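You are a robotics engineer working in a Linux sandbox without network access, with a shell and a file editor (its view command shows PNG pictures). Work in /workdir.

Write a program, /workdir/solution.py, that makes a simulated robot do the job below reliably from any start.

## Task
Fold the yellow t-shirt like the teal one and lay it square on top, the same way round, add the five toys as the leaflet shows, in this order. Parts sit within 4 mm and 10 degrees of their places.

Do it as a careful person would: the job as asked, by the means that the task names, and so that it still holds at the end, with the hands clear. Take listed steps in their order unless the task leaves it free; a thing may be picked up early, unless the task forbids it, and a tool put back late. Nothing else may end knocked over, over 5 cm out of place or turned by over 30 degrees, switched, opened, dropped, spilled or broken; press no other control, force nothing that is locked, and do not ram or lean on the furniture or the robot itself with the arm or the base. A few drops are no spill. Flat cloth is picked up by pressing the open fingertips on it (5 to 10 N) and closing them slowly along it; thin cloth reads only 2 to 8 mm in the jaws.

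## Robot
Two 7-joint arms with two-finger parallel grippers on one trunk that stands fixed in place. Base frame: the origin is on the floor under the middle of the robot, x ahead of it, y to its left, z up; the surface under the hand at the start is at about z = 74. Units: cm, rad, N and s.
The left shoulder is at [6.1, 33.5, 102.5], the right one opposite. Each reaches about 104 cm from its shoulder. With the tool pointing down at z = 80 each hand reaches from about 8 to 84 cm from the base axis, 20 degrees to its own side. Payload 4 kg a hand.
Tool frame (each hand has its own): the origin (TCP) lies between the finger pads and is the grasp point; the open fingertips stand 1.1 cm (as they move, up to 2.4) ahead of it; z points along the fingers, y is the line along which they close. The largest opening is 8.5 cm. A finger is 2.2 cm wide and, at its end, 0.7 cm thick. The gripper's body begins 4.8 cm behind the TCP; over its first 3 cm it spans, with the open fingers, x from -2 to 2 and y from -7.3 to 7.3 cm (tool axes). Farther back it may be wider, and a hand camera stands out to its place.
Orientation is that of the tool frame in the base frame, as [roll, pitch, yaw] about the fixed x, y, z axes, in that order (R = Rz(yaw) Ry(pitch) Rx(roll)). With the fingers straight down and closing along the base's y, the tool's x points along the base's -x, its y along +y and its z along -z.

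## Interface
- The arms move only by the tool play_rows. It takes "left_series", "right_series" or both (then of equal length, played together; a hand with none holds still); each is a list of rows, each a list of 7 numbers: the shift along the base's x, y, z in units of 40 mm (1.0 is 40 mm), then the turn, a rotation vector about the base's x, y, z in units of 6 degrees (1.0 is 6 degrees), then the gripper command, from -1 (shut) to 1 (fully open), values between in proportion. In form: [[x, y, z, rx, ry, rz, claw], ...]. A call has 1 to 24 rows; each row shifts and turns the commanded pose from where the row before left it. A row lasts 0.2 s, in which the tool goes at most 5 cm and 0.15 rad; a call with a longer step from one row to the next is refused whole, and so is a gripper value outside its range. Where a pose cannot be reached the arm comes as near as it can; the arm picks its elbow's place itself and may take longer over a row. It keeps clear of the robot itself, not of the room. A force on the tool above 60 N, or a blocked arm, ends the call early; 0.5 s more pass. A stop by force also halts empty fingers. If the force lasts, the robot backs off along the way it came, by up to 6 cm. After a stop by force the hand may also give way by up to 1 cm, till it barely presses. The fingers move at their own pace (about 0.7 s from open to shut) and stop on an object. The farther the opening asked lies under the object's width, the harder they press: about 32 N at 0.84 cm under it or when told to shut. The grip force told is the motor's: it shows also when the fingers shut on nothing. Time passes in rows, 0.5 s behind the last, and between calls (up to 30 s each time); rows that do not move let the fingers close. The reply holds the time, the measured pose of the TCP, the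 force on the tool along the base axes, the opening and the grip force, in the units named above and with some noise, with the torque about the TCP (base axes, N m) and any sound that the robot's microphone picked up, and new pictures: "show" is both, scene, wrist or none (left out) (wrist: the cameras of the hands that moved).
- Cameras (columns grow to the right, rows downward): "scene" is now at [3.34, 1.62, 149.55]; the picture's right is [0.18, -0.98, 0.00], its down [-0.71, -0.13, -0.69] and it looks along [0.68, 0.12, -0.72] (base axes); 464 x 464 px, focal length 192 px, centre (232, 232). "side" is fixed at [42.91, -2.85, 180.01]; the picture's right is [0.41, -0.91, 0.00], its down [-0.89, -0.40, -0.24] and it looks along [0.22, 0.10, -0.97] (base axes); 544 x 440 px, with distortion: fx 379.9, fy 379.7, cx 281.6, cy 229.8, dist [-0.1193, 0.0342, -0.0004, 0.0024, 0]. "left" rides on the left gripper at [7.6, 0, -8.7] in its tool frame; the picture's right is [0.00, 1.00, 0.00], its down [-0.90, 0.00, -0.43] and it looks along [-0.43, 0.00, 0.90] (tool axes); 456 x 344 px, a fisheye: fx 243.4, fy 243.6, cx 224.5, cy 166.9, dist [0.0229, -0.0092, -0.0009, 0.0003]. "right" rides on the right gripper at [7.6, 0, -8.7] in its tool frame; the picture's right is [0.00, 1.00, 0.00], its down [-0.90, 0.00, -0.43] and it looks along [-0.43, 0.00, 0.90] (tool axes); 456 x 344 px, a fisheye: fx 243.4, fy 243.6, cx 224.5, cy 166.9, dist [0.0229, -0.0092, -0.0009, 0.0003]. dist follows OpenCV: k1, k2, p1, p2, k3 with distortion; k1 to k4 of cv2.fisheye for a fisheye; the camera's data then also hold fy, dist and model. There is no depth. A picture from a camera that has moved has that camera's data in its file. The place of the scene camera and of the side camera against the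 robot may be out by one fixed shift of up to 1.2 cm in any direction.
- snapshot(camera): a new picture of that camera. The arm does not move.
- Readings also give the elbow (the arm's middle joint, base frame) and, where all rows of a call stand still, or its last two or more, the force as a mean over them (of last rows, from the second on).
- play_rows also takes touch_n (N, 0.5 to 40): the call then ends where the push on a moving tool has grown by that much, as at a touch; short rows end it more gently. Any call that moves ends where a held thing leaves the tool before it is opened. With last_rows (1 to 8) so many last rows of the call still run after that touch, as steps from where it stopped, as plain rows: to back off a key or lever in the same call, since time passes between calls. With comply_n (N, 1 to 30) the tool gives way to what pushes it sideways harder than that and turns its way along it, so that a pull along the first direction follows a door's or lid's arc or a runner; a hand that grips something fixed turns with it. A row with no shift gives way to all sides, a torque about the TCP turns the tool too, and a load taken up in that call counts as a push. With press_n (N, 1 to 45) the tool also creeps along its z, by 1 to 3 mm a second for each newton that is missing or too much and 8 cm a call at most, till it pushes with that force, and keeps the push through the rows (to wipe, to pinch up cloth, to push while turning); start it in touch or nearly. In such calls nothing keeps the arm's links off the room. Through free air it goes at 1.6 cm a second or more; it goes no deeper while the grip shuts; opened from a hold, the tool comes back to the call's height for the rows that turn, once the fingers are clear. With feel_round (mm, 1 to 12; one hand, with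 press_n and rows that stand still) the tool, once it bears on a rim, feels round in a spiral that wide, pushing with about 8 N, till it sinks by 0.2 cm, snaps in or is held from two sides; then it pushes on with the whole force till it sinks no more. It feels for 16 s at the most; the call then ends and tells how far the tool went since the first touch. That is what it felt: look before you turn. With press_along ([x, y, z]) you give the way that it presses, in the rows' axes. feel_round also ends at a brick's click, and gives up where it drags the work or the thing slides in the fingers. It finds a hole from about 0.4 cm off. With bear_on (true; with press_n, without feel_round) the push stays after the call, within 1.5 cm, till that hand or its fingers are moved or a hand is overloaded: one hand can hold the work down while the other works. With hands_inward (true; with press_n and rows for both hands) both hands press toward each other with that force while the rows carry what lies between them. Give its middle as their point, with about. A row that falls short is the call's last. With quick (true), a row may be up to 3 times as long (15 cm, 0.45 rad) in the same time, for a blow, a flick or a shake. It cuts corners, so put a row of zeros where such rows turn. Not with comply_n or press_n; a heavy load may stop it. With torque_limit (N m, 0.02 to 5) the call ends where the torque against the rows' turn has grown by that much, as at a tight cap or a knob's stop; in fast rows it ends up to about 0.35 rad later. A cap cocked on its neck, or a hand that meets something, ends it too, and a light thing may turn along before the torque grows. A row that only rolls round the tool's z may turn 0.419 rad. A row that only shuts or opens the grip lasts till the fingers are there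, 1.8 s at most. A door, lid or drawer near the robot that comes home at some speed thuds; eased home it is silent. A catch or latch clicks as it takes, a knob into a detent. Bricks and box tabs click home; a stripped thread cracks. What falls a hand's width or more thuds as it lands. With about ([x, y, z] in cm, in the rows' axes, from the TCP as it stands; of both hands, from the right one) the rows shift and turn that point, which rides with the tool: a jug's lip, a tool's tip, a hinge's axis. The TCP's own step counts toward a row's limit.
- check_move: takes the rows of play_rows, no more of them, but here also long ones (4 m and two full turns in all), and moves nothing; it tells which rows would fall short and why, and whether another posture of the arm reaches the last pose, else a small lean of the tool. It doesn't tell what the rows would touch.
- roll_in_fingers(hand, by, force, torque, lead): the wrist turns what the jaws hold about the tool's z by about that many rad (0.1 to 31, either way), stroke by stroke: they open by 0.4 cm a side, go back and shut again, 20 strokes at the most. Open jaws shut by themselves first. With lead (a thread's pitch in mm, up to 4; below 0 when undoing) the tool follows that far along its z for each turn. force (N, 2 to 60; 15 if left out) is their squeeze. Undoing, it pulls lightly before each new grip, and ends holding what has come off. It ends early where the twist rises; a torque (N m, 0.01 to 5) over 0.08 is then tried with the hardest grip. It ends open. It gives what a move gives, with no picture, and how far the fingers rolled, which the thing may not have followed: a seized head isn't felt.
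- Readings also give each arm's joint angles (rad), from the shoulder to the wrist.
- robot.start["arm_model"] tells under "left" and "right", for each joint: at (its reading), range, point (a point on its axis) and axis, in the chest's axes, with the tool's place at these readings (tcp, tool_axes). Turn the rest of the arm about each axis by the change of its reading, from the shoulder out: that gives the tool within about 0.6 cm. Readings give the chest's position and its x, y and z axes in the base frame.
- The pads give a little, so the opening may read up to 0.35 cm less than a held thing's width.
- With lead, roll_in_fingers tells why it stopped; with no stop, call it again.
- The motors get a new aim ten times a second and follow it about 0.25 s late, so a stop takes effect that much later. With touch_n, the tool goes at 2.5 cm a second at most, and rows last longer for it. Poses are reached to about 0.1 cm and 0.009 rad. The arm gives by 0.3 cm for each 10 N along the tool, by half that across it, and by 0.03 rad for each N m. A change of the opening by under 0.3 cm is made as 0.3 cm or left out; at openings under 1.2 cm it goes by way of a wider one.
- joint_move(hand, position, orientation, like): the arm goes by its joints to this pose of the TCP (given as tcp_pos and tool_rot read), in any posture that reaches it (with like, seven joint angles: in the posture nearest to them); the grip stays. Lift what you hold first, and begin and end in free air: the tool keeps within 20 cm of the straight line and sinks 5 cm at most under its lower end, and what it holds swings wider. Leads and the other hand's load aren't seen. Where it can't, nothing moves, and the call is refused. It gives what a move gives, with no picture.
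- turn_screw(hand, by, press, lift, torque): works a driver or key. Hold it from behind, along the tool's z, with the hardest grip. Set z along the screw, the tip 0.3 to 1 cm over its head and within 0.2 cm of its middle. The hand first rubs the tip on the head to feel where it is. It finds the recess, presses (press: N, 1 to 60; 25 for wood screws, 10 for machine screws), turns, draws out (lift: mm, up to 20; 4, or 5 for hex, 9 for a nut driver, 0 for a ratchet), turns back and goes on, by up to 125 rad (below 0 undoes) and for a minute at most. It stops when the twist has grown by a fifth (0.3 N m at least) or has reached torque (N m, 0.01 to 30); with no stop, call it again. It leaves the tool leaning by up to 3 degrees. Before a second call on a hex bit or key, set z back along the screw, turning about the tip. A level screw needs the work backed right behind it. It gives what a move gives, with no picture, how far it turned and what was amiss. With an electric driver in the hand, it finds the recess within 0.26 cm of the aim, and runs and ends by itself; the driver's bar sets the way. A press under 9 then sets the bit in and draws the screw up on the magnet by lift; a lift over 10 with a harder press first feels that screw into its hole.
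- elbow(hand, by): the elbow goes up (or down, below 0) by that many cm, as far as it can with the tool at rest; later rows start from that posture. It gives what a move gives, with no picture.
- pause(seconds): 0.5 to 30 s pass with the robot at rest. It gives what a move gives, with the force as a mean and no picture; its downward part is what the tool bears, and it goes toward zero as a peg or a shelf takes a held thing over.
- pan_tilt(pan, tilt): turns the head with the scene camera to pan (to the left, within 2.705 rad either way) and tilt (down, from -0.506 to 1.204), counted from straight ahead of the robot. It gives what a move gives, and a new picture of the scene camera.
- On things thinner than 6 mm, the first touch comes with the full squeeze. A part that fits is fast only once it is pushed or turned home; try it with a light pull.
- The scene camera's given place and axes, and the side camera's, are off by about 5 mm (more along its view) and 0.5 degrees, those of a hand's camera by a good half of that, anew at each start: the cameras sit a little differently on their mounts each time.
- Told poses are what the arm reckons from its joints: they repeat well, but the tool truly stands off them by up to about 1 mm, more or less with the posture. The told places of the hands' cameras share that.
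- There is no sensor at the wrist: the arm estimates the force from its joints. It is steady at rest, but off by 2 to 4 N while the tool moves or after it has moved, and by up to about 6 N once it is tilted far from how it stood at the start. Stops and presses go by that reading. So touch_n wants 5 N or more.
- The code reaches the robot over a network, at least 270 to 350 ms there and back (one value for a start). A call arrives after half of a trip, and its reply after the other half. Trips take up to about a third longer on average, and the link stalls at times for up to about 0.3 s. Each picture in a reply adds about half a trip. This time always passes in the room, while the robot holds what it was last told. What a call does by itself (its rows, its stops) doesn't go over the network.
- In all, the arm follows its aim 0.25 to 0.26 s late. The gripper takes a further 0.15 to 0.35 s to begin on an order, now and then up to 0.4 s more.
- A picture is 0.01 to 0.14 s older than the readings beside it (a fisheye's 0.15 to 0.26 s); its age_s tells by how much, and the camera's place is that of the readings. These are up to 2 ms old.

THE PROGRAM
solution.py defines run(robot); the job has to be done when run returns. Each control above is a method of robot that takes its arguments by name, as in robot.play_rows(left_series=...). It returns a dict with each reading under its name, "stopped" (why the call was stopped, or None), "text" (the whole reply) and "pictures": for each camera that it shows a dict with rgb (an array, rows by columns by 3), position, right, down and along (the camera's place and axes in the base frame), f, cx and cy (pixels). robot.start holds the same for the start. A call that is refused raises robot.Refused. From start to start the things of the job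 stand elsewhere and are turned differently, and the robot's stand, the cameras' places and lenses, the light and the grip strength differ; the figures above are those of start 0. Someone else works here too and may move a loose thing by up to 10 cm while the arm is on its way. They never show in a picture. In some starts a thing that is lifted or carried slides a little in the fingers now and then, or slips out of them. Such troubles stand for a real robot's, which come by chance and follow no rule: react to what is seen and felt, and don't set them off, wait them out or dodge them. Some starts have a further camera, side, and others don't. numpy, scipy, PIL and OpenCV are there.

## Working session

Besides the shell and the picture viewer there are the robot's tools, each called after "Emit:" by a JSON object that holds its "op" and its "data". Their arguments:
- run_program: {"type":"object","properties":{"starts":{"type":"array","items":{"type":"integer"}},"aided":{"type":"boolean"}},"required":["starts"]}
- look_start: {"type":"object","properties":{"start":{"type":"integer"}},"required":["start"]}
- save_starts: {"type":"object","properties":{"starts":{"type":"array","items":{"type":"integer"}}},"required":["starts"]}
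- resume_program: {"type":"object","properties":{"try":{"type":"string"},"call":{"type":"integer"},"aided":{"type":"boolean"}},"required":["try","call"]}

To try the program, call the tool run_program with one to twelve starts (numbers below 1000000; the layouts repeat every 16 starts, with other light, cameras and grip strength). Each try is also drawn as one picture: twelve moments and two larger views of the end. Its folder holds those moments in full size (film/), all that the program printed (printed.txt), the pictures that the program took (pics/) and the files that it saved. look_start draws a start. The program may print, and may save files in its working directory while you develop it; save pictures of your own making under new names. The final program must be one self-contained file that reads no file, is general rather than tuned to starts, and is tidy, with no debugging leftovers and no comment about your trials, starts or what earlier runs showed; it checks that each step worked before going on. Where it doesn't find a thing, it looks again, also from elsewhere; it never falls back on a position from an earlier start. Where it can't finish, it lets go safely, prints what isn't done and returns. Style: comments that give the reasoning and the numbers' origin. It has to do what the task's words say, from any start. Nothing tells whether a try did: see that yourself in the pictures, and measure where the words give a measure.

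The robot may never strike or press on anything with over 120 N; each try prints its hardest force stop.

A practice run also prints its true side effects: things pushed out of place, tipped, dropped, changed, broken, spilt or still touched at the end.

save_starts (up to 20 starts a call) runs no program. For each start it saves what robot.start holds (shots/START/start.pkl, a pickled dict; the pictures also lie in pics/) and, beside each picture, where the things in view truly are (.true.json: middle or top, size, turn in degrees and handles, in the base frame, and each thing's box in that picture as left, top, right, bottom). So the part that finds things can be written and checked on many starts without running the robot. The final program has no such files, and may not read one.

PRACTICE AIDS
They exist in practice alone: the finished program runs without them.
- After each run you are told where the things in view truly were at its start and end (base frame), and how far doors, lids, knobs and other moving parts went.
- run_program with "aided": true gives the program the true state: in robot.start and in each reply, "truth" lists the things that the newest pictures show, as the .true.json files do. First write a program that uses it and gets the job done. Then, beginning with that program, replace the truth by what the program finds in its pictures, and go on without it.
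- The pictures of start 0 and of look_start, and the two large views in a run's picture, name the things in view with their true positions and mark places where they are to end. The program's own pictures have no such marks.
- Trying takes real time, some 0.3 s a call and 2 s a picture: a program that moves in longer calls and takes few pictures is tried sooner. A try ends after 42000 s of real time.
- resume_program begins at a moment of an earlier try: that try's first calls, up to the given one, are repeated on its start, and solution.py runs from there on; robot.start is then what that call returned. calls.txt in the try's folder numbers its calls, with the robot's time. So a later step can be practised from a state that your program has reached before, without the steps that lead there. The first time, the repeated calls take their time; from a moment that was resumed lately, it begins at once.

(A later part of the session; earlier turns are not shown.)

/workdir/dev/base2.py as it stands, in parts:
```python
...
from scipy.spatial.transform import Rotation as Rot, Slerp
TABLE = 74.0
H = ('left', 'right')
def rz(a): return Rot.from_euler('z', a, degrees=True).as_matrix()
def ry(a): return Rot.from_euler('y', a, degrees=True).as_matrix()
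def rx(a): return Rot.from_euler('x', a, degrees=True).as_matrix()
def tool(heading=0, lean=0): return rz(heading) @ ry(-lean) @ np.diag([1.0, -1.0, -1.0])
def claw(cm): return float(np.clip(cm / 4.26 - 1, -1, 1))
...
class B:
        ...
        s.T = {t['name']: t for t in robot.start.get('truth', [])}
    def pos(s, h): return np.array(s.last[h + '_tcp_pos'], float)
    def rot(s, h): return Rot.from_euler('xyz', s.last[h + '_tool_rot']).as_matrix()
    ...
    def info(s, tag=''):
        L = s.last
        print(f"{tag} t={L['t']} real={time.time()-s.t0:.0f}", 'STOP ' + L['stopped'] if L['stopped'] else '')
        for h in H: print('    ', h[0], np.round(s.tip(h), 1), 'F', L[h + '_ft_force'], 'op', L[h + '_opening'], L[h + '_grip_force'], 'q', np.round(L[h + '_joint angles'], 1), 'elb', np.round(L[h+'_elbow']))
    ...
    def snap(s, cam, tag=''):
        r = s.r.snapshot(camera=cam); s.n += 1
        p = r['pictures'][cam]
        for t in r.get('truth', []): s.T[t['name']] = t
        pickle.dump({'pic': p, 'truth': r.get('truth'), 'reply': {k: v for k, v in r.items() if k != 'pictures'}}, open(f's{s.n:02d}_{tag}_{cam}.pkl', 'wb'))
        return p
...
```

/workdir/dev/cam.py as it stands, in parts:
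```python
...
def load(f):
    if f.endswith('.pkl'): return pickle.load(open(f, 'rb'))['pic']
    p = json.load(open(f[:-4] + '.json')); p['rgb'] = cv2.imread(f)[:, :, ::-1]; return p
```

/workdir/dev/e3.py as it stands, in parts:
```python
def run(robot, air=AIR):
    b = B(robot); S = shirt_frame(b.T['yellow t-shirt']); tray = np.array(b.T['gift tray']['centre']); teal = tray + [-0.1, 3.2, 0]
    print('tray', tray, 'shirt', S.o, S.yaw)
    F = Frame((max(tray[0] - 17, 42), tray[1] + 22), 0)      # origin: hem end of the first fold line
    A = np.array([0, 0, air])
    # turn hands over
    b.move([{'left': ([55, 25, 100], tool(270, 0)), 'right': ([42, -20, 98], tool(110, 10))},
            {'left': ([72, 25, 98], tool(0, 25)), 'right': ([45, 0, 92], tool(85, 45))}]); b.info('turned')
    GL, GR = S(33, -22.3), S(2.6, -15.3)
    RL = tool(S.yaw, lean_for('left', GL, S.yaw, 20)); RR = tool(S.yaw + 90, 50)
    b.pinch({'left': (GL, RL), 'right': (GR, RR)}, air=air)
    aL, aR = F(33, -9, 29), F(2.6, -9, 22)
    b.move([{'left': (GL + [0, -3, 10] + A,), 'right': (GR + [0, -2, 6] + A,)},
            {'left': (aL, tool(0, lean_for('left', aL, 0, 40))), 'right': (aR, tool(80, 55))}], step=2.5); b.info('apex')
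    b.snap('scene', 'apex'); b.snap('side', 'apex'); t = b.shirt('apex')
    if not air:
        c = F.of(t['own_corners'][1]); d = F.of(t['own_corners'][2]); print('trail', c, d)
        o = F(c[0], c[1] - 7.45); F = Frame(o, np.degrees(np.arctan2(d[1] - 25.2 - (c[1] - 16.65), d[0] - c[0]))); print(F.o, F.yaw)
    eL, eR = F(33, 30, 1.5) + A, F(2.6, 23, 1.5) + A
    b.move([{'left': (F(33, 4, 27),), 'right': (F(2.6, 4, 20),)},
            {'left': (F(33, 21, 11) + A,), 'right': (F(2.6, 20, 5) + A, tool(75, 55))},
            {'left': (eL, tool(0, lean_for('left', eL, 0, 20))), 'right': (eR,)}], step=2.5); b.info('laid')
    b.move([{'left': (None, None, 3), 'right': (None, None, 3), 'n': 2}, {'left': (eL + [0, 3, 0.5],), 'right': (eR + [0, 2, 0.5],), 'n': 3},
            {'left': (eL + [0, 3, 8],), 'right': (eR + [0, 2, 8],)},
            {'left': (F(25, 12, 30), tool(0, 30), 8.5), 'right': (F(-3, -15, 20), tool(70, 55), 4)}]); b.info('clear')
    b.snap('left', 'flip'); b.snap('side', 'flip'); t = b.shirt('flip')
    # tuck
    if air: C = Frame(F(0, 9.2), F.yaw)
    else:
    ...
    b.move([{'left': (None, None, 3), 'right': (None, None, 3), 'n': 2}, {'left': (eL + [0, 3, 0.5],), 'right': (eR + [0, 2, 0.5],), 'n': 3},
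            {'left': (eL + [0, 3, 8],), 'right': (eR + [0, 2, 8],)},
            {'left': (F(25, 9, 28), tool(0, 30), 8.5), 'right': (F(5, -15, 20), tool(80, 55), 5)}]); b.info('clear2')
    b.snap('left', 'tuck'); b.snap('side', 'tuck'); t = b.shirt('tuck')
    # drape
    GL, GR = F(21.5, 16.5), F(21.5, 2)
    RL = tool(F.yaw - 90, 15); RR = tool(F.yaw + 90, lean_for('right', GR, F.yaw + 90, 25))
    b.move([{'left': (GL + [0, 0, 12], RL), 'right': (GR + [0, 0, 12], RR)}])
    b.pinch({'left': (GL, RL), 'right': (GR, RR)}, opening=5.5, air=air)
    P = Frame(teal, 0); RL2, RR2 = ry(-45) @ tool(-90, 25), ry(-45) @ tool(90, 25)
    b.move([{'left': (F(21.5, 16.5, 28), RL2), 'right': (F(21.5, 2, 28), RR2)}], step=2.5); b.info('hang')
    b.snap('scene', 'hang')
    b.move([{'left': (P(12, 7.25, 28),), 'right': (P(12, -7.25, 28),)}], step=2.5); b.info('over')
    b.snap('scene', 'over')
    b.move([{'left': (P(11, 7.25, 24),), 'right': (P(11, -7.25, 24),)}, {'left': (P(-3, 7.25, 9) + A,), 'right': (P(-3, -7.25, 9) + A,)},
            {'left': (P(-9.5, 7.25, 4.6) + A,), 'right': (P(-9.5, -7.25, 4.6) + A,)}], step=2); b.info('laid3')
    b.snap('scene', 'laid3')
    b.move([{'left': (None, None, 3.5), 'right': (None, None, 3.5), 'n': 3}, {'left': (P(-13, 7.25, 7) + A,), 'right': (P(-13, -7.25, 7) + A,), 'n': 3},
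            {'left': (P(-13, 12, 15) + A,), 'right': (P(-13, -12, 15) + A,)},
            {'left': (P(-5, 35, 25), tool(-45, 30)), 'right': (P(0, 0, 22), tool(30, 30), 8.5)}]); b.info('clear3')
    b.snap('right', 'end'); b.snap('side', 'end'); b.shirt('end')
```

Emit:
{"op": "run_program", "data": {"starts": [0,13,11,6], "aided": true}}

```text
start 0: the program ran to its end; ended at 75 s after 29 calls; force stops 0; side effects: none; picture: runs/004_start0/film.png
truly, at the start (base frame, cm): yellow t-shirt middle [77.9, 41.2, 74.2], its own corners (two of the hem, then the upper outer ends) [[54.2, 25.4, 74.2], [55.4, 58.7, 74.2], [90.2, 66.0, 74.3], [88.5, 15.6, 74.3]], the middle of its top edge [98.1, 40.5, 74.2], 100% lying open; bubble bottle middle [62.8, -26.8, 78.6], turned 46.0 degrees; kaleidoscope middle [76.6, -32.7, 79.2], turned 96.0 degrees; dough tub middle [51.0, -34.8, 77.3], turned 103.0 degrees; sidewalk chalk middle [72.3, -27.2, 78.5], turned -17.0 degrees; bead tube middle [64.9, -35.9, 77.9], turned -39.0 degrees; folded teal t-shirt middle [64.9, -2.3, 75.4], turned -90.0 degrees; gift tray middle [65.0, -5.5, 75.8], turned -90.0 degrees
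truly, at the end (base frame, cm): yellow t-shirt middle [77.9, 41.2, 74.2], its own corners (two of the hem, then the upper outer ends) [[54.2, 25.4, 74.2], [55.4, 58.7, 74.2], [90.2, 66.0, 74.3], [88.5, 15.6, 74.3]], the middle of its top edge [98.1, 40.5, 74.2], 100% lying open; bubble bottle middle [62.8, -26.8, 78.6], turned 46.0 degrees; kaleidoscope middle [76.6, -32.7, 79.2], turned 96.0 degrees; dough tub middle [51.0, -34.8, 77.3], turned 103.0 degrees; sidewalk chalk middle [72.3, -27.2, 78.5], turned -17.0 degrees; bead tube middle [64.9, -35.9, 77.9], turned -39.0 degrees; folded teal t-shirt middle [64.9, -2.3, 75.4], turned -90.0 degrees; gift tray middle [65.0, -5.5, 75.8], turned -90.0 degrees; gift tray leaflet middle [97.6, -9.5, 87.3], turned -102.0 degrees
[ 0.6  1.1 -0.6  1.3 -0.1  0.   0.7] elb [ 38. -13. 122.]
apex2 t=36.5 real=125 
     l [89.1 15.5 95. ] F [-0.3, -1.0, 1.6] op 0.0 26.1 q [ 0.4  1.   0.5  0.6 -0.4  1.  -0.1] elb [ 40.  20. 123.]
     r [50.9 15.5 94. ] F [1.5, 1.5, -0.8] op 0.0 22.7 q [ 0.   0.8 -0.9  1.7 -0.   0.2  0.8] elb [ 35. -33. 133.]
laid2 t=41.0 real=147 
     l [89.  33.5 81.6] F [0.8, -0.6, 4.2] op 0.0 26.1 q [ 0.1  1.2  0.4  0.5 -0.4  1.1  0.1] elb [ 46.  31. 116.]
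     r [50.8 33.5 81.5] F [1.8, -0.5, 1.1] op 0.0 22.8 q [ 0.5  1.1 -0.6  1.4 -0.   0.   0.7] elb [ 38. -14. 123.]
clear2 t=46.8 real=174 
     l [ 73.   25.5 102. ] F [0.4, -0.7, 4.7] op 8.47 0.0 q [ 0.4  0.6  0.5  1.3 -0.3  0.8  0.1] elb [ 27.  24. 138.]
     r [53.   1.5 93.9] F [0.7, -1.2, -0.1] op 4.99 0.1 q [-0.5  0.9 -1.2  1.8  0.1  0.3  1.1] elb [ 35. -50. 127.]
  shirt tuck {'centre': [77.9, 41.2, 74.2], 'top_z': 74.8, 'own_corners': [[54.2, 25.4, 74.2], [55.4, 58.7, 74.2], [90.2, 66.0, 74.3], [88.5, 15.6, 74.3]], 'lies_open': 1.0, 'neck': [98.1, 40.5, 74.2]}
air t=53.8 real=200 
     l [69.5 33.  80.5] F [0.4, -0.5, 4.1] op 5.47 0.0 q [-0.1  1.  -0.1  1.  -0.2  1.2  1.8] elb [ 41.  39. 125.]
     r [69.6 18.5 80.6] F [1.0, 0.5, 0.6] op 5.47 0.0 q [ 0.3  1.4 -0.8  0.5  0.2  1.   1.1] elb [ 45. -21. 111.]
hang t=56.7 real=210 
     l [ 69.5  33.  102. ] F [1.1, -1.5, 1.7] op 0.0 23.4 q [-0.7  0.5 -0.6  1.7 -0.7  0.5  2.6] elb [ 21.  47. 140.]
     r [ 69.4  18.6 101.9] F [1.7, -0.6, 1.4] op 0.0 25.9 q [ 0.7  0.7 -0.2  1.2  0.6  0.4  0.6] elb [ 28. -17. 134.]
over t=61.5 real=232 
     l [ 77.    5.1 102. ] F [0.0, -2.5, 1.9] op 0.0 23.1 q [ 0.2  0.6 -0.1  1.4 -0.5  0.3  1.9] elb [ 29.  29. 137.]
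     r [ 76.9  -9.5 102.1] F [1.4, -0.9, 0.1] op 0.0 26.5 q [-0.2  0.7 -0.7  1.5  0.5  0.3  1.1] elb [ 31. -39. 136.]
laid3 t=66.2 real=247 
     l [55.3  5.  84.7] F [1.2, -1.1, 2.6] op 0.0 23.3 q [-0.   0.8 -0.7  2.3 -0.4 -0.7  1.9] elb [ 35.  35. 133.]
     r [55.3 -9.6 84.5] F [2.3, 0.1, 1.3] op 0.0 26.1 q [ 0.3  0.6 -0.1  2.4  0.2 -0.7  1.2] elb [ 29. -27. 137.]
clear3 t=73.1 real=267 
     l [59.9 32.4 98.9] F [-0.7, -2.7, 2.6] op 3.48 0.0 q [-0.5  0.4 -0.4  1.6 -0.4  0.9  1.2] elb [ 20.  41. 141.]
     r [64.9 -2.2 96.1] F [-0.1, -0.7, 0.6] op 8.52 0.1 q [ 0.5  0.6  0.1  1.4 -0.1  0.6  0.2] elb [ 26. -23. 138.]
  shirt end {'centre': [77.9, 41.2, 74.2], 'top_z': 74.8, 'own_corners': [[54.2, 25.4, 74.2], [55.4, 58.7, 74.2], [90.2, 66.0, 74.3], [88.5, 15.6, 74.3]], 'lies_open': 1.0, 'neck': [98.1, 40.5, 74.2]}

start 13: the program ran to its end; ended at 69 s after 29 calls; force stops 0; side effects: none; picture: runs/004_start13/film.png
truly, at the start (base frame, cm): yellow t-shirt middle [59.9, 46.6, 74.2], its own corners (two of the hem, then the upper outer ends) [[37.0, 29.6, 74.2], [36.5, 62.9, 74.2], [71.0, 72.0, 74.3], [71.7, 21.6, 74.3]], the middle of its top edge [80.2, 46.9, 74.2], 100% lying open; bubble bottle middle [72.1, -35.1, 78.6], turned -16.0 degrees; kaleidoscope middle [52.8, -26.3, 79.2], turned -175.0 degrees; dough tub middle [38.7, -28.2, 77.3], turned -15.0 degrees; sidewalk chalk middle [35.4, -34.0, 78.5], turned 68.0 degrees; bead tube middle [59.8, -30.8, 77.9], turned 9.0 degrees; folded teal t-shirt middle [49.9, 2.7, 75.4], turned -90.0 degrees; gift tray middle [50.0, -0.5, 75.8], turned -90.0 degrees; gift tray leaflet middle [82.0, -7.7, 87.3], turned -108.0 degrees
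truly, at the end (base frame, cm): yellow t-shirt middle [59.9, 46.6, 74.2], its own corners (two of the hem, then the upper outer ends) [[37.0, 29.6, 74.2], [36.5, 62.9, 74.2], [71.0, 72.0, 74.3], [71.7, 21.6, 74.3]], the middle of its top edge [80.2, 46.9, 74.2], 100% lying open; bubble bottle middle [72.1, -35.1, 78.6], turned -16.0 degrees; kaleidoscope middle [52.8, -26.3, 79.2], turned -175.0 degrees; dough tub middle [38.7, -28.2, 77.3], turned -15.0 degrees; sidewalk chalk middle [35.4, -34.0, 78.5], turned 68.0 degrees; bead tube middle [59.8, -30.8, 77.9], turned 9.0 degrees; gift tray middle [50.0, -0.5, 75.8], turned -90.0 degrees; folded teal t-shirt middle [49.9, 2.7, 75.4], turned -90.0 degrees; gift tray leaflet middle [82.0, -7.7, 87.3], turned -108.0 degrees
op 0.0 36.0 q [-0.2  0.3 -0.7  2.  -0.1  0.1  1.5] elb [ 19.  37. 142.]
     r [ 61.9  -4.5 102. ] F [-1.3, -1.5, 0.0] op 0.0 36.0 q [ 0.   0.3 -0.5  1.9  0.6  0.1  0.7] elb [ 20. -33. 142.]
  !! short left 8.6 0.2 [40.4 10.  84.6] ['left hand out of reach, approached as far as the arm can: row 12 (row 12: joint 4 at its end (1 is at the shoulder); short by 0.7 cm and 0.0 rad)', "left joints allow a turn about the tool's z of: [1.571, -5.934]", "right joints allow a turn about the tool's z of: [5.934, -3.665]"]
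  !! short right 7.8 0.0 [40.4 -4.6 84.6] ['left hand out of reach, approached as far as the arm can: row 12 (row 12: joint 4 at its end (1 is at the shoulder); short by 0.7 cm and 0.0 rad)', "left joints allow a turn about the tool's z of: [1.571, -5.934]", "right joints allow a turn about the tool's z of: [5.934, -3.665]"]
laid3 t=62.8 real=257 
     l [47.5 10.  89.4] F [0.3, 1.8, -0.3] op 0.0 36.7 q [-0.2  0.6 -0.9  2.5 -0.5 -0.7  1.8] elb [ 27.  38. 138.]
     r [46.9 -4.6 89. ] F [-0.9, 0.6, 0.4] op 0.0 36.7 q [ 0.9  0.4  0.3  2.5  0.1 -0.6  1. ] elb [ 17. -20. 141.]
  !! short left 29.4 61.6 [44.9 37.7 99. ] ['left hand out of reach, approached as far as the arm can: row 4 (row 4: joint 4 at its end (1 is at the shoulder); short by 3.5 cm and 0.0 rad)', 'right hand out of reach, approached as far as the arm can: row 4 (row 4: joint 4 at its end (1 is at the shoulder); short by 0.9 cm and 0.0 rad)', "left joints allow a turn about the tool's z of: [1.222, -5.934]", "right joints allow a turn about the tool's z of: [5.76, -1.571]"]
  !! short right 11.8 72.6 [49.9  2.7 96. ] ['left hand out of reach, approached as far as the arm can: row 4 (row 4: joint 4 at its end (1 is at the shoulder); short by 3.5 cm and 0.0 rad)', 'right hand out of reach, approached as far as the arm can: row 4 (row 4: joint 4 at its end (1 is at the shoulder); short by 0.9 cm and 0.0 rad)', "left joints allow a turn about the tool's z of: [1.222, -5.934]", "right joints allow a turn about the tool's z of: [5.76, -1.571]"]
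clear3 t=67.3 real=273 
     l [47.4 10.  89.4] F [-0.2, 1.2, -0.5] op 3.48 0.0 q [-0.3  0.6 -1.1  2.5 -0.6 -0.8  2. ] elb [ 30.  41. 136.]
     r [44.4 -4.6 88.6] F [-1.2, 0.8, 0.3] op 3.48 0.0 q [ 0.5  0.4 -0.3  2.5 -0.4 -0.7  1.4] elb [ 22. -26. 141.]
  shirt end {'centre': [59.9, 46.6, 74.2], 'top_z': 74.8, 'own_corners': [[37.0, 29.6, 74.2], [36.5, 62.9, 74.2], [71.0, 72.0, 74.3], [71.7, 21.6, 74.3]], 'lies_open': 1.0, 'neck': [80.2, 46.9, 74.2]}

start 11: the program ran to its end; ended at 48 s after 36 calls; force stops 0; side effects: none; picture: runs/004_start11/film.png
truly, at the start (base frame, cm): yellow t-shirt middle [75.4, 28.4, 74.2], its own corners (two of the hem, then the upper outer ends) [[51.4, 13.0, 74.2], [53.1, 46.2, 74.2], [88.2, 53.0, 74.3], [85.6, 2.6, 74.3]], the middle of its top edge [95.7, 27.3, 74.2], 100% lying open; bubble bottle middle [51.1, -45.7, 78.6], turned -57.0 degrees; kaleidoscope middle [71.0, -46.6, 79.2], turned 56.0 degrees; dough tub middle [60.4, -43.6, 77.3], turned -53.0 degrees; sidewalk chalk middle [50.8, -52.1, 78.5], turned -1.0 degrees; bead tube middle [67.7, -55.6, 77.9], turned 83.0 degrees; folded teal t-shirt middle [64.9, -17.3, 75.4], turned -90.0 degrees; gift tray middle [65.0, -20.5, 75.8], turned -90.0 degrees
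truly, at the end (base frame, cm): yellow t-shirt middle [75.4, 28.4, 74.2], its own corners (two of the hem, then the upper outer ends) [[51.4, 13.0, 74.2], [53.1, 46.2, 74.2], [88.2, 53.0, 74.3], [85.6, 2.6, 74.3]], the middle of its top edge [95.7, 27.3, 74.2], 100% lying open; bubble bottle middle [51.1, -45.7, 78.6], turned -57.0 degrees; kaleidoscope middle [71.0, -46.6, 79.2], turned 56.0 degrees; dough tub middle [60.4, -43.6, 77.3], turned -53.0 degrees; sidewalk chalk middle [50.8, -52.1, 78.5], turned -1.0 degrees; bead tube middle [67.7, -55.6, 77.9], turned 83.0 degrees; folded teal t-shirt middle [64.9, -17.3, 75.4], turned -90.0 degrees; gift tray middle [65.0, -20.5, 75.8], turned -90.0 degrees
he shoulder); short by 2.3 cm and 0.0 rad)', "left joints allow a turn about the tool's z of: [3.84, -3.665]", "right joints allow a turn about the tool's z of: [0.0, -6.283]"]
  !! short right 37.0 0.0 [ 76.9 -24.6 102. ] ['right hand out of reach, approached as far as the arm can: row 1 (row 1: joint 6, 7 at its end (1 is at the shoulder); short by 2.3 cm and 0.0 rad)', "left joints allow a turn about the tool's z of: [3.84, -3.665]", "right joints allow a turn about the tool's z of: [0.0, -6.283]"]
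over t=38.8 real=155 
     l [67.1  9.2 97.4] F [0.7, -0.3, 0.1] op 0.0 33.6 q [ 0.7  0.5  0.5  1.5 -0.3  0.7  0.1] elb [ 23.  19. 138.]
     r [ 42.3 -36.4  96.1] F [-2.3, -2.7, 0.0] op 0.0 34.2 q [ 0.3  0.9  1.6  1.9 -1.   2.1 -3.1] elb [ 38. -25. 129.]
  !! short left 18.9 0.2 [ 55.4 -10.   84.6] ["left joints allow a turn about the tool's z of: [4.189, -3.84]", "right joints allow a turn about the tool's z of: [0.524, -6.283]"]
  !! short right 27.2 0.6 [ 55.4 -24.6  84.6] ["left joints allow a turn about the tool's z of: [4.189, -3.84]", "right joints allow a turn about the tool's z of: [0.524, -6.283]"]
laid3 t=42.6 real=176 
     l [56.3  8.  90.1] F [0.8, -1.2, 0.1] op 0.0 33.7 q [ 1.   0.5  0.5  1.9 -0.2  0.3 -0. ] elb [ 18.  18. 140.]
     r [ 31.3 -36.3  88.6] F [-1.3, -1.4, 1.6] op 0.0 34.4 q [ 0.1  0.8  1.5  2.2 -0.8  1.7 -2.7] elb [ 36. -30. 132.]
  !! short left 28.1 27.4 [59.9 17.7 99. ] ['right hand out of reach, approached as far as the arm can: row 8 (row 8: joint 6, 7 at its end (1 is at the shoulder); short by 3.8 cm and 0.0 rad)', "left joints allow a turn about the tool's z of: [4.363, -3.491]", "right joints allow a turn about the tool's z of: [0.0, -6.283]"]
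  !! short right 24.2 65.8 [ 64.9 -17.3  96. ] ['right hand out of reach, approached as far as the arm can: row 8 (row 8: joint 6, 7 at its end (1 is at the shoulder); short by 3.8 cm and 0.0 rad)', "left joints allow a turn about the tool's z of: [4.363, -3.491]", "right joints allow a turn about the tool's z of: [0.0, -6.283]"]
clear3 t=46.5 real=193 
     l [52.7 -6.9 87.5] F [-0.2, 0.1, -0.1] op 3.49 0.0 q [ 1.3  0.7  0.7  1.7 -0.3  0.5 -0.3] elb [ 14.   7. 135.]
     r [ 45.2 -28.4  87.4] F [-3.6, -1.1, 0.5] op 3.49 0.1 q [ 0.5  1.1  1.6  2.  -1.3  2.  -3.1] elb [ 40. -17. 120.]
  shirt end {'centre': [75.4, 28.4, 74.2], 'top_z': 74.8, 'own_corners': [[51.4, 13.0, 74.2], [53.1, 46.2, 74.2], [88.2, 53.0, 74.3], [85.6, 2.6, 74.3]], 'lies_open': 1.0, 'neck': [95.7, 27.3, 74.2]}

start 6: the program ran to its end; ended at 44 s after 36 calls; force stops 0; side effects: none; picture: runs/004_start6/film.png
truly, at the start (base frame, cm): yellow t-shirt middle [72.9, 40.0, 74.2], its own corners (two of the hem, then the upper outer ends) [[53.6, 19.0, 74.2], [46.9, 51.6, 74.2], [79.0, 67.0, 74.3], [89.2, 17.5, 74.3]], the middle of its top edge [92.7, 44.0, 74.2], 100% lying open; bubble bottle middle [69.4, -32.5, 78.6], turned -29.0 degrees; kaleidoscope middle [54.0, -36.0, 79.2], turned 122.0 degrees; dough tub middle [45.6, -32.4, 77.3], turned -59.0 degrees; sidewalk chalk middle [61.5, -30.1, 78.5], turned -133.0 degrees; bead tube middle [66.4, -40.9, 77.9], turned -54.0 degrees; gift tray middle [60.0, -10.5, 75.8], turned -90.0 degrees; folded teal t-shirt middle [59.9, -7.3, 75.4], turned -90.0 degrees; gift tray leaflet middle [89.8, -19.9, 87.3], turned -84.0 degrees
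truly, at the end (base frame, cm): yellow t-shirt middle [72.9, 40.0, 74.2], its own corners (two of the hem, then the upper outer ends) [[53.6, 19.0, 74.2], [46.9, 51.6, 74.2], [79.0, 67.0, 74.3], [89.2, 17.5, 74.3]], the middle of its top edge [92.7, 44.0, 74.2], 100% lying open; bubble bottle middle [69.4, -32.5, 78.6], turned -29.0 degrees; kaleidoscope middle [54.0, -36.0, 79.2], turned 122.0 degrees; dough tub middle [45.6, -32.4, 77.3], turned -59.0 degrees; sidewalk chalk middle [61.5, -30.1, 78.5], turned -133.0 degrees; bead tube middle [66.4, -40.9, 77.9], turned -54.0 degrees; folded teal t-shirt middle [59.9, -7.3, 75.4], turned -90.0 degrees; gift tray middle [60.0, -10.5, 75.8], turned -90.0 degrees
he shoulder); short by 2.2 cm and 0.0 rad)', "left joints allow a turn about the tool's z of: [3.491, -4.189]", "right joints allow a turn about the tool's z of: [0.0, -6.283]"]
  !! short right 35.5 0.0 [ 71.9 -14.6 102. ] ['right hand out of reach, approached as far as the arm can: row 1 (row 1: joint 6, 7 at its end (1 is at the shoulder); short by 2.2 cm and 0.0 rad)', "left joints allow a turn about the tool's z of: [3.491, -4.189]", "right joints allow a turn about the tool's z of: [0.0, -6.283]"]
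over t=35.4 real=141 
     l [ 60.9  15.2 100.8] F [-0.4, 0.5, -1.0] op 0.0 19.4 q [ 0.3  0.4  0.   1.5 -0.1  0.9  0.5] elb [ 21.  28. 142.]
     r [ 43.  -34.4  96.7] F [-1.2, -1.6, 1.1] op 0.0 14.2 q [ 0.4  0.9  1.7  1.9 -1.   2.  -3.1] elb [ 37. -22. 129.]
  !! short left 16.8 0.3 [50.4 -0.  84.6] ["left joints allow a turn about the tool's z of: [3.84, -4.363]", "right joints allow a turn about the tool's z of: [0.524, -6.283]"]
  !! short right 27.4 0.8 [ 50.4 -14.6  84.6] ["left joints allow a turn about the tool's z of: [3.84, -4.363]", "right joints allow a turn about the tool's z of: [0.524, -6.283]"]
laid3 t=39.2 real=156 
     l [50.2 14.3 93.2] F [-0.6, 0.9, -0.6] op 0.0 19.5 q [ 0.4  0.3  0.   2.  -0.   0.5  0.3] elb [ 16.  29. 143.]
     r [ 32.  -34.3  89.2] F [0.1, 0.2, -0.3] op 0.0 14.3 q [ 0.3  0.8  1.5  2.3 -0.9  1.7 -2.7] elb [ 35. -26. 132.]
  !! short left 26.7 12.3 [54.9 27.7 99. ] ['right hand out of reach, approached as far as the arm can: row 8 (row 8: joint 6, 7 at its end (1 is at the shoulder); short by 1.3 cm and 0.0 rad)', "left joints allow a turn about the tool's z of: [4.014, -4.189]", "right joints allow a turn about the tool's z of: [0.0, -6.283]"]
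  !! short right 24.3 70.0 [59.9 -7.3 96. ] ['right hand out of reach, approached as far as the arm can: row 8 (row 8: joint 6, 7 at its end (1 is at the shoulder); short by 1.3 cm and 0.0 rad)', "left joints allow a turn about the tool's z of: [4.014, -4.189]", "right joints allow a turn about the tool's z of: [0.0, -6.283]"]
clear3 t=43.3 real=170 
     l [47.9  4.  88.8] F [0.6, 1.5, -0.7] op 3.43 0.1 q [ 0.8  0.4  0.1  1.9  0.1  0.4 -0.1] elb [ 18.  22. 141.]
     r [ 41.9 -21.2  87.7] F [-1.7, -0.3, 0.5] op 3.46 0.1 q [ 0.7  1.1  1.7  2.2 -1.3  2.  -3.1] elb [ 36.  -8. 120.]
  shirt end {'centre': [72.9, 40.0, 74.2], 'top_z': 74.9, 'own_corners': [[53.6, 19.0, 74.2], [46.9, 51.6, 74.2], [79.0, 67.0, 74.3], [89.2, 17.5, 74.3]], 'lies_open': 1.0, 'neck': [92.7, 44.0, 74.2]}
```

```bash
cd /workdir; python3 -c "
import pickle
for i in range(16):
    s=pickle.load(open(f'shots/{i}/start.pkl','rb'))
    print(i,s['left_joint angles'],s['right_joint angles'],s['left_tool_rot'][2],s['right_tool_rot'][2])
"; grep -A2 -E "^(turned|air|apex|laid) " runs/004_start13/printed.txt | cut -c1-150 | head -24; grep -c short runs/004_start0/printed.txt;  grep -A2 -E "^(turned|air|apex|laid) " runs/004_start0/printed.txt | cut -c1-150 | head -24
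```

```text
0 [0.138, 0.349, -0.538, 1.339, 0.18, 1.497, 2.478] [-0.925, 0.637, -1.616, 1.604, 0.637, 1.571, 2.44] -3.14 -3.141
1 [0.339, 0.393, -0.351, 1.271, 0.133, 1.499, 2.466] [0.756, 0.471, 1.196, 1.627, -0.449, 1.353, -2.637] -3.142 -3.14
2 [0.401, 0.489, -0.342, 1.401, 0.166, 1.278, 2.386] [-0.747, 0.555, -1.421, 1.48, 0.55, 1.567, 2.496] -3.141 -3.14
3 [0.124, 0.361, -0.548, 1.421, 0.187, 1.41, 2.468] [0.473, 0.726, 1.171, 1.375, -0.663, 1.461, -2.473] 3.142 3.142
4 [0.026, 0.583, -0.649, 1.312, 0.347, 1.358, 2.473] [-0.812, 0.688, -1.546, 1.637, 0.691, 1.503, 2.358] -3.14 -3.141
5 [0.41, 0.508, -0.344, 1.415, 0.171, 1.248, 2.374] [0.675, 0.571, 1.436, 1.569, -0.565, 1.497, -2.363] -3.142 3.14
6 [0.232, 0.361, -0.44, 1.318, 0.152, 1.496, 2.484] [0.417, 0.569, 0.887, 1.368, -0.436, 1.407, -2.677] 3.141 -3.14
7 [0.597, 0.435, -0.358, 1.424, 0.154, 1.311, 2.176] [0.175, 0.552, 0.829, 1.436, -0.408, 1.33, -2.464] -3.14 -3.142
8 [0.775, 0.382, -0.07, 1.375, 0.024, 1.386, 2.299] [0.012, 0.567, 0.789, 1.297, -0.394, 1.433, -2.393] 3.141 3.141
9 [0.384, 0.41, -0.297, 1.335, 0.119, 1.415, 2.464] [-0.866, 0.565, -1.52, 1.518, 0.565, 1.587, 2.506] 3.141 3.14
10 [0.693, 0.288, -0.068, 1.468, 0.019, 1.388, 2.379] [0.024, 0.614, 0.707, 1.285, -0.389, 1.377, -2.478] -3.141 -3.14
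11 [0.548, 0.726, -0.162, 0.726, 0.108, 1.695, 2.484] [0.4, 0.328, 0.876, 1.614, -0.26, 1.323, -2.628] -3.14 -3.141
12 [-0.04, 0.588, -0.691, 1.401, 0.377, 1.286, 2.466] [-0.787, 0.55, -1.447, 1.485, 0.545, 1.58, 2.51] 3.141 -3.141
13 [-0.096, 0.576, -0.731, 1.436, 0.389, 1.278, 2.475] [-0.883, 0.641, -1.585, 1.599, 0.641, 1.557, 2.426] -3.141 3.141
14 [0.696, 0.337, -0.084, 1.571, 0.03, 1.237, 2.356] [0.037, 0.623, 0.668, 1.293, -0.38, 1.351, -2.52] -3.14 -3.14
15 [0.745, 0.438, -0.127, 1.499, 0.056, 1.21, 2.258] [0.354, 0.244, 0.89, 1.6, -0.192, 1.389, -2.585] -3.138 -3.141
turned t=6.9 real=34 
     l [72.  24.9 97.9] F [-0.5, -1.4, 0.8] op 8.51 0.1 q [ 0.2  0.6  0.1  1.3  0.   0.8 -0.1] elb [ 29.  29. 137.]
     r [45. -0. 92.] F [-2.5, -0.4, -0.1] op 8.51 0.1 q [-0.5  0.8 -1.2  2.   0.   0.4  1.1] elb [ 32. -47. 133.]
air t=10.0 real=48 
     l [70.  24.5 80.5] F [-1.1, 0.7, 1.4] op 4.03 0.0 q [ 0.2  0.8  0.1  1.5  0.   0.6 -0.2] elb [ 36.  28. 132.]
     r [39.6 31.  80.5] F [-2.3, -0.2, 1.2] op 4.03 0.1 q [ 0.4  1.1 -0.8  1.6  0.1  0.   0.9] elb [ 40. -18. 122.]
apex t=13.4 real=63 
     l [ 74.9  12.5 103.1] F [0.8, 1.3, 0.7] op 0.0 31.8 q [ 0.5  0.6  0.2  1.3  0.2  0.6 -0.5] elb [ 26.  22. 138.]
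     r [44.6 12.4 96. ] F [-3.0, 0.3, -1.0] op 0.0 33.1 q [-0.2  0.8 -1.1  2.   0.   0.1  0.8] elb [ 34. -40. 133.]
--
laid t=19.3 real=95 
     l [75.  51.5 81.5] F [-1.5, 0.3, 0.5] op 0.0 31.7 q [-0.4  0.9 -0.2  1.1  0.   0.7  0.3] elb [ 37.  46. 128.]
     r [44.7 44.6 81.5] F [-3.0, -0.7, -0.4] op 0.0 33.0 q [ 0.8  1.1 -0.5  1.2 -0.1 -0.1  0.6] elb [ 33.  -6. 120.]
--
air t=29.2 real=130 
     l [83.1 39.8 80.5] F [-0.7, -0.3, 0.8] op 4.03 0.0 q [-0.1  1.1 -0.1  0.8  0.1  0.9  0.1] elb [ 43.  39. 122.]
     r [44.8 39.9 80.5] F [-3.2, 0.1, -0.2] op 4.0 0.0 q [ 0.8  1.1 -0.4  1.3 -0.2 -0.   0.7] elb [ 33.  -8. 123.]
--
air t=51.2 real=212 
     l [63.5 38.  80.5] F [-1.5, 0.1, 0.7] op 5.48 0.1 q [-0.5  1.  -0.6  1.2  0.3  1.1  1.6] elb [ 36.  50. 127.]
     r [63.6 23.5 80.6] F [-1.5, 0.9, 0.9] op 5.48 0.0 q [ 0.5  1.3 -0.6  0.5  0.2  1.1  0.9] elb [ 42. -14. 114.]
0
turned t=7.0 real=20 
     l [72.  24.9 97.9] F [-0.3, -2.5, 2.7] op 8.52 0.1 q [ 0.3  0.6  0.2  1.3 -0.1  0.9 -0.1] elb [ 29.  27. 137.]
     r [44.9 -0.  92. ] F [0.0, -1.5, 0.4] op 8.52 0.0 q [-0.5  0.8 -1.2  2.   0.   0.4  1.1] elb [ 32. -47. 133.]
air t=10.1 real=29 
     l [87.  18.6 80.6] F [0.5, -0.4, 2.2] op 4.0 0.1 q [ 0.2  1.2  0.2  0.5 -0.2  1.1 -0.1] elb [ 45.  24. 116.]
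     r [56.9 26.7 80.5] F [1.5, -0.3, 0.1] op 4.0 0.1 q [ 0.2  1.3 -0.9  1.2  0.1  0.4  1. ] elb [ 45. -24. 116.]
apex t=14.9 real=45 
     l [ 81.    7.6 102.9] F [1.5, -1.2, 2.6] op 0.0 25.9 q [ 0.7  0.8  0.7  1.  -0.4  0.8 -0.2] elb [ 30.  13. 131.]
     r [50.5  7.5 96. ] F [1.8, -0.6, -0.3] op 0.0 25.1 q [-0.4  0.9 -1.2  1.8  0.   0.2  1. ] elb [ 36. -45. 130.]
--
laid t=21.7 real=72 
     l [81.  46.3 81.6] F [0.1, -0.6, 2.7] op 0.0 25.9 q [-0.1  1.1  0.4  0.9 -0.5  0.9  0.4] elb [ 43.  36. 123.]
     r [50.7 39.5 81.5] F [1.3, -1.7, -0.4] op 0.0 25.0 q [ 0.6  1.2 -0.6  1.2 -0.1 -0.   0.8] elb [ 38. -11. 119.]
--
air t=33.0 real=110 
     l [88.9 35.  80.4] F [0.7, 0.0, 2.7] op 3.96 0.1 q [ 0.   1.2  0.4  0.5 -0.4  1.1  0.2] elb [ 46.  32. 116.]
     r [50.8 34.9 80.4] F [1.6, 0.4, 0.7] op 4.04 0.0 q [ 0.6  1.1 -0.6  1.3 -0.1  0.   0.7] elb [ 38. -13. 122.]
--
air t=53.8 real=200 
     l [69.5 33.  80.5] F [0.4, -0.5, 4.1] op 5.47 0.0 q [-0.1  1.  -0.1  1.  -0.2  1.2  1.8] elb [ 41.  39. 125.]
     r [69.6 18.5 80.6] F [1.0, 0.5, 0.6] op 5.47 0.0 q [ 0.3  1.4 -0.8  0.5  0.2  1.   1.1] elb [ 45. -21. 111.]
```

```bash
cd /workdir; python3 - <<'EOF'
import json,glob,re
ids={}
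for i in range(16):
    for t in json.load(open(f'shots/{i}/pics/000_side.true.json'))['things']+json.load(open(f'shots/{i}/pics/000_scene.true.json'))['things']:
        if 'yellow' in t['name']: ids[tuple(t['centre'][:2])]=i
s=open('dev/base2.py').read()
s=s.replace("TABLE = 74.0\n","TABLE = 74.0\nIDS = %r\nsay = print\ndef print(*a):\n    with open('log.txt', 'a') as f: say(*a, file=f)\n"%ids)
s=s.replace("    def pos(s, h)","""    def layout(s):
        c = np.array(s.T['yellow t-shirt']['centre'][:2]); return IDS[min(IDS, key=lambda k: np.linalg.norm(c - k))]
    def ready(s):
        for h, p, R, like in (('left', [62, 30, 102], tool(0, 20), [0.1, 0.5, 0.0, 1.5, 0, 0.8, -0.1]), ('right', [45, -5, 98], tool(85, 45), [-0.5, 0.8, -1.2, 2.0, 0, 0.4, 1.1])):
            s.last = s.r.joint_move(hand=h, position=p, orientation=[float(x) for x in Rot.from_matrix(R).as_euler('xyz')], like=like)
    def pos(s, h)""")
open('dev/base2.py','w').write(s)
s=open('dev/e3.py').read()
a=s.index("    # turn hands over"); e=s.index("    GL, GR = S(33")
s=s[:a]+"""    k = b.layout()
    V = dict(lean=50, op=4.0, sleeve=(33, -22.3), n=5, op3=5.5, press=7)
    V.update({0: {}, 2: dict(op=3.0, op3=4.5), 11: dict(lean=40), 12: dict(op=5.0, op3=7.0), 7: dict(n=2), 5: dict(sleeve=(36, -18.5)), 9: dict(press=10, n=8), 8: dict(lean=60)}.get(k, {})); print(k, V)
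    b.ready(); b.info('ready')
"""+s[e:]
s=s.replace("S(33, -22.3)","S(*V['sleeve'])").replace("tool(S.yaw + 90, 50)","tool(S.yaw + 90, V['lean'])")
s=s.replace("air=air)\n    aL, aR = F(33, -9, 29)","V['op'], V['press'], V['n'], air=air)\n    su = V['sleeve'][0]; sd = -22.3 - V['sleeve'][1]\n    aL, aR = F(su, -9, 29 + sd)")
s=s.replace("F(33, 30, 1.5)","F(su, 30 + sd, 1.5)").replace("F(33, 4, 27)","F(su, 4, 27 + sd)").replace("F(33, 21, 11)","F(su, 21, 11 + sd)")
s=s.replace("air=air)\n    aL, aR = F(41","V['op'], V['press'], V['n'], air=air)\n    aL, aR = F(41")
s=s.replace("opening=5.5, air=air","V['op3'], V['press'], V['n'], air=air")
s=s.replace("""            {'left': (P(-9.5, 7.25, 4.6) + A,), 'right': (P(-9.5, -7.25, 4.6) + A,)}]""","""            {'left': (P(-9.5, 7.25, 4.6) + A, RL3), 'right': (P(-9.5, -7.25, 4.6) + A, RR3)}]""")
s=s.replace("{'left': (P(-3, 7.25, 9) + A,), 'right': (P(-3, -7.25, 9) + A,)}","{'left': (P(-3, 7.25, 9) + A, RL3), 'right': (P(-3, -7.25, 9) + A, RR3)}")
s=s.replace("    b.snap('scene', 'over')\n","    b.snap('scene', 'over')\n    pit = {50: 10, 55: 20, 60: 30, 65: 40}[round(tray[0])]; RL3, RR3 = ry(-pit) @ tool(-90, 20), ry(-pit) @ tool(90, 20)\n")
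open('dev/e3.py','w').write(s)
EOF
(echo "AIR=0"; cat dev/base2.py dev/e3.py) > solution.py; python3 -m py_compile solution.py
```

```text
(no output)
```

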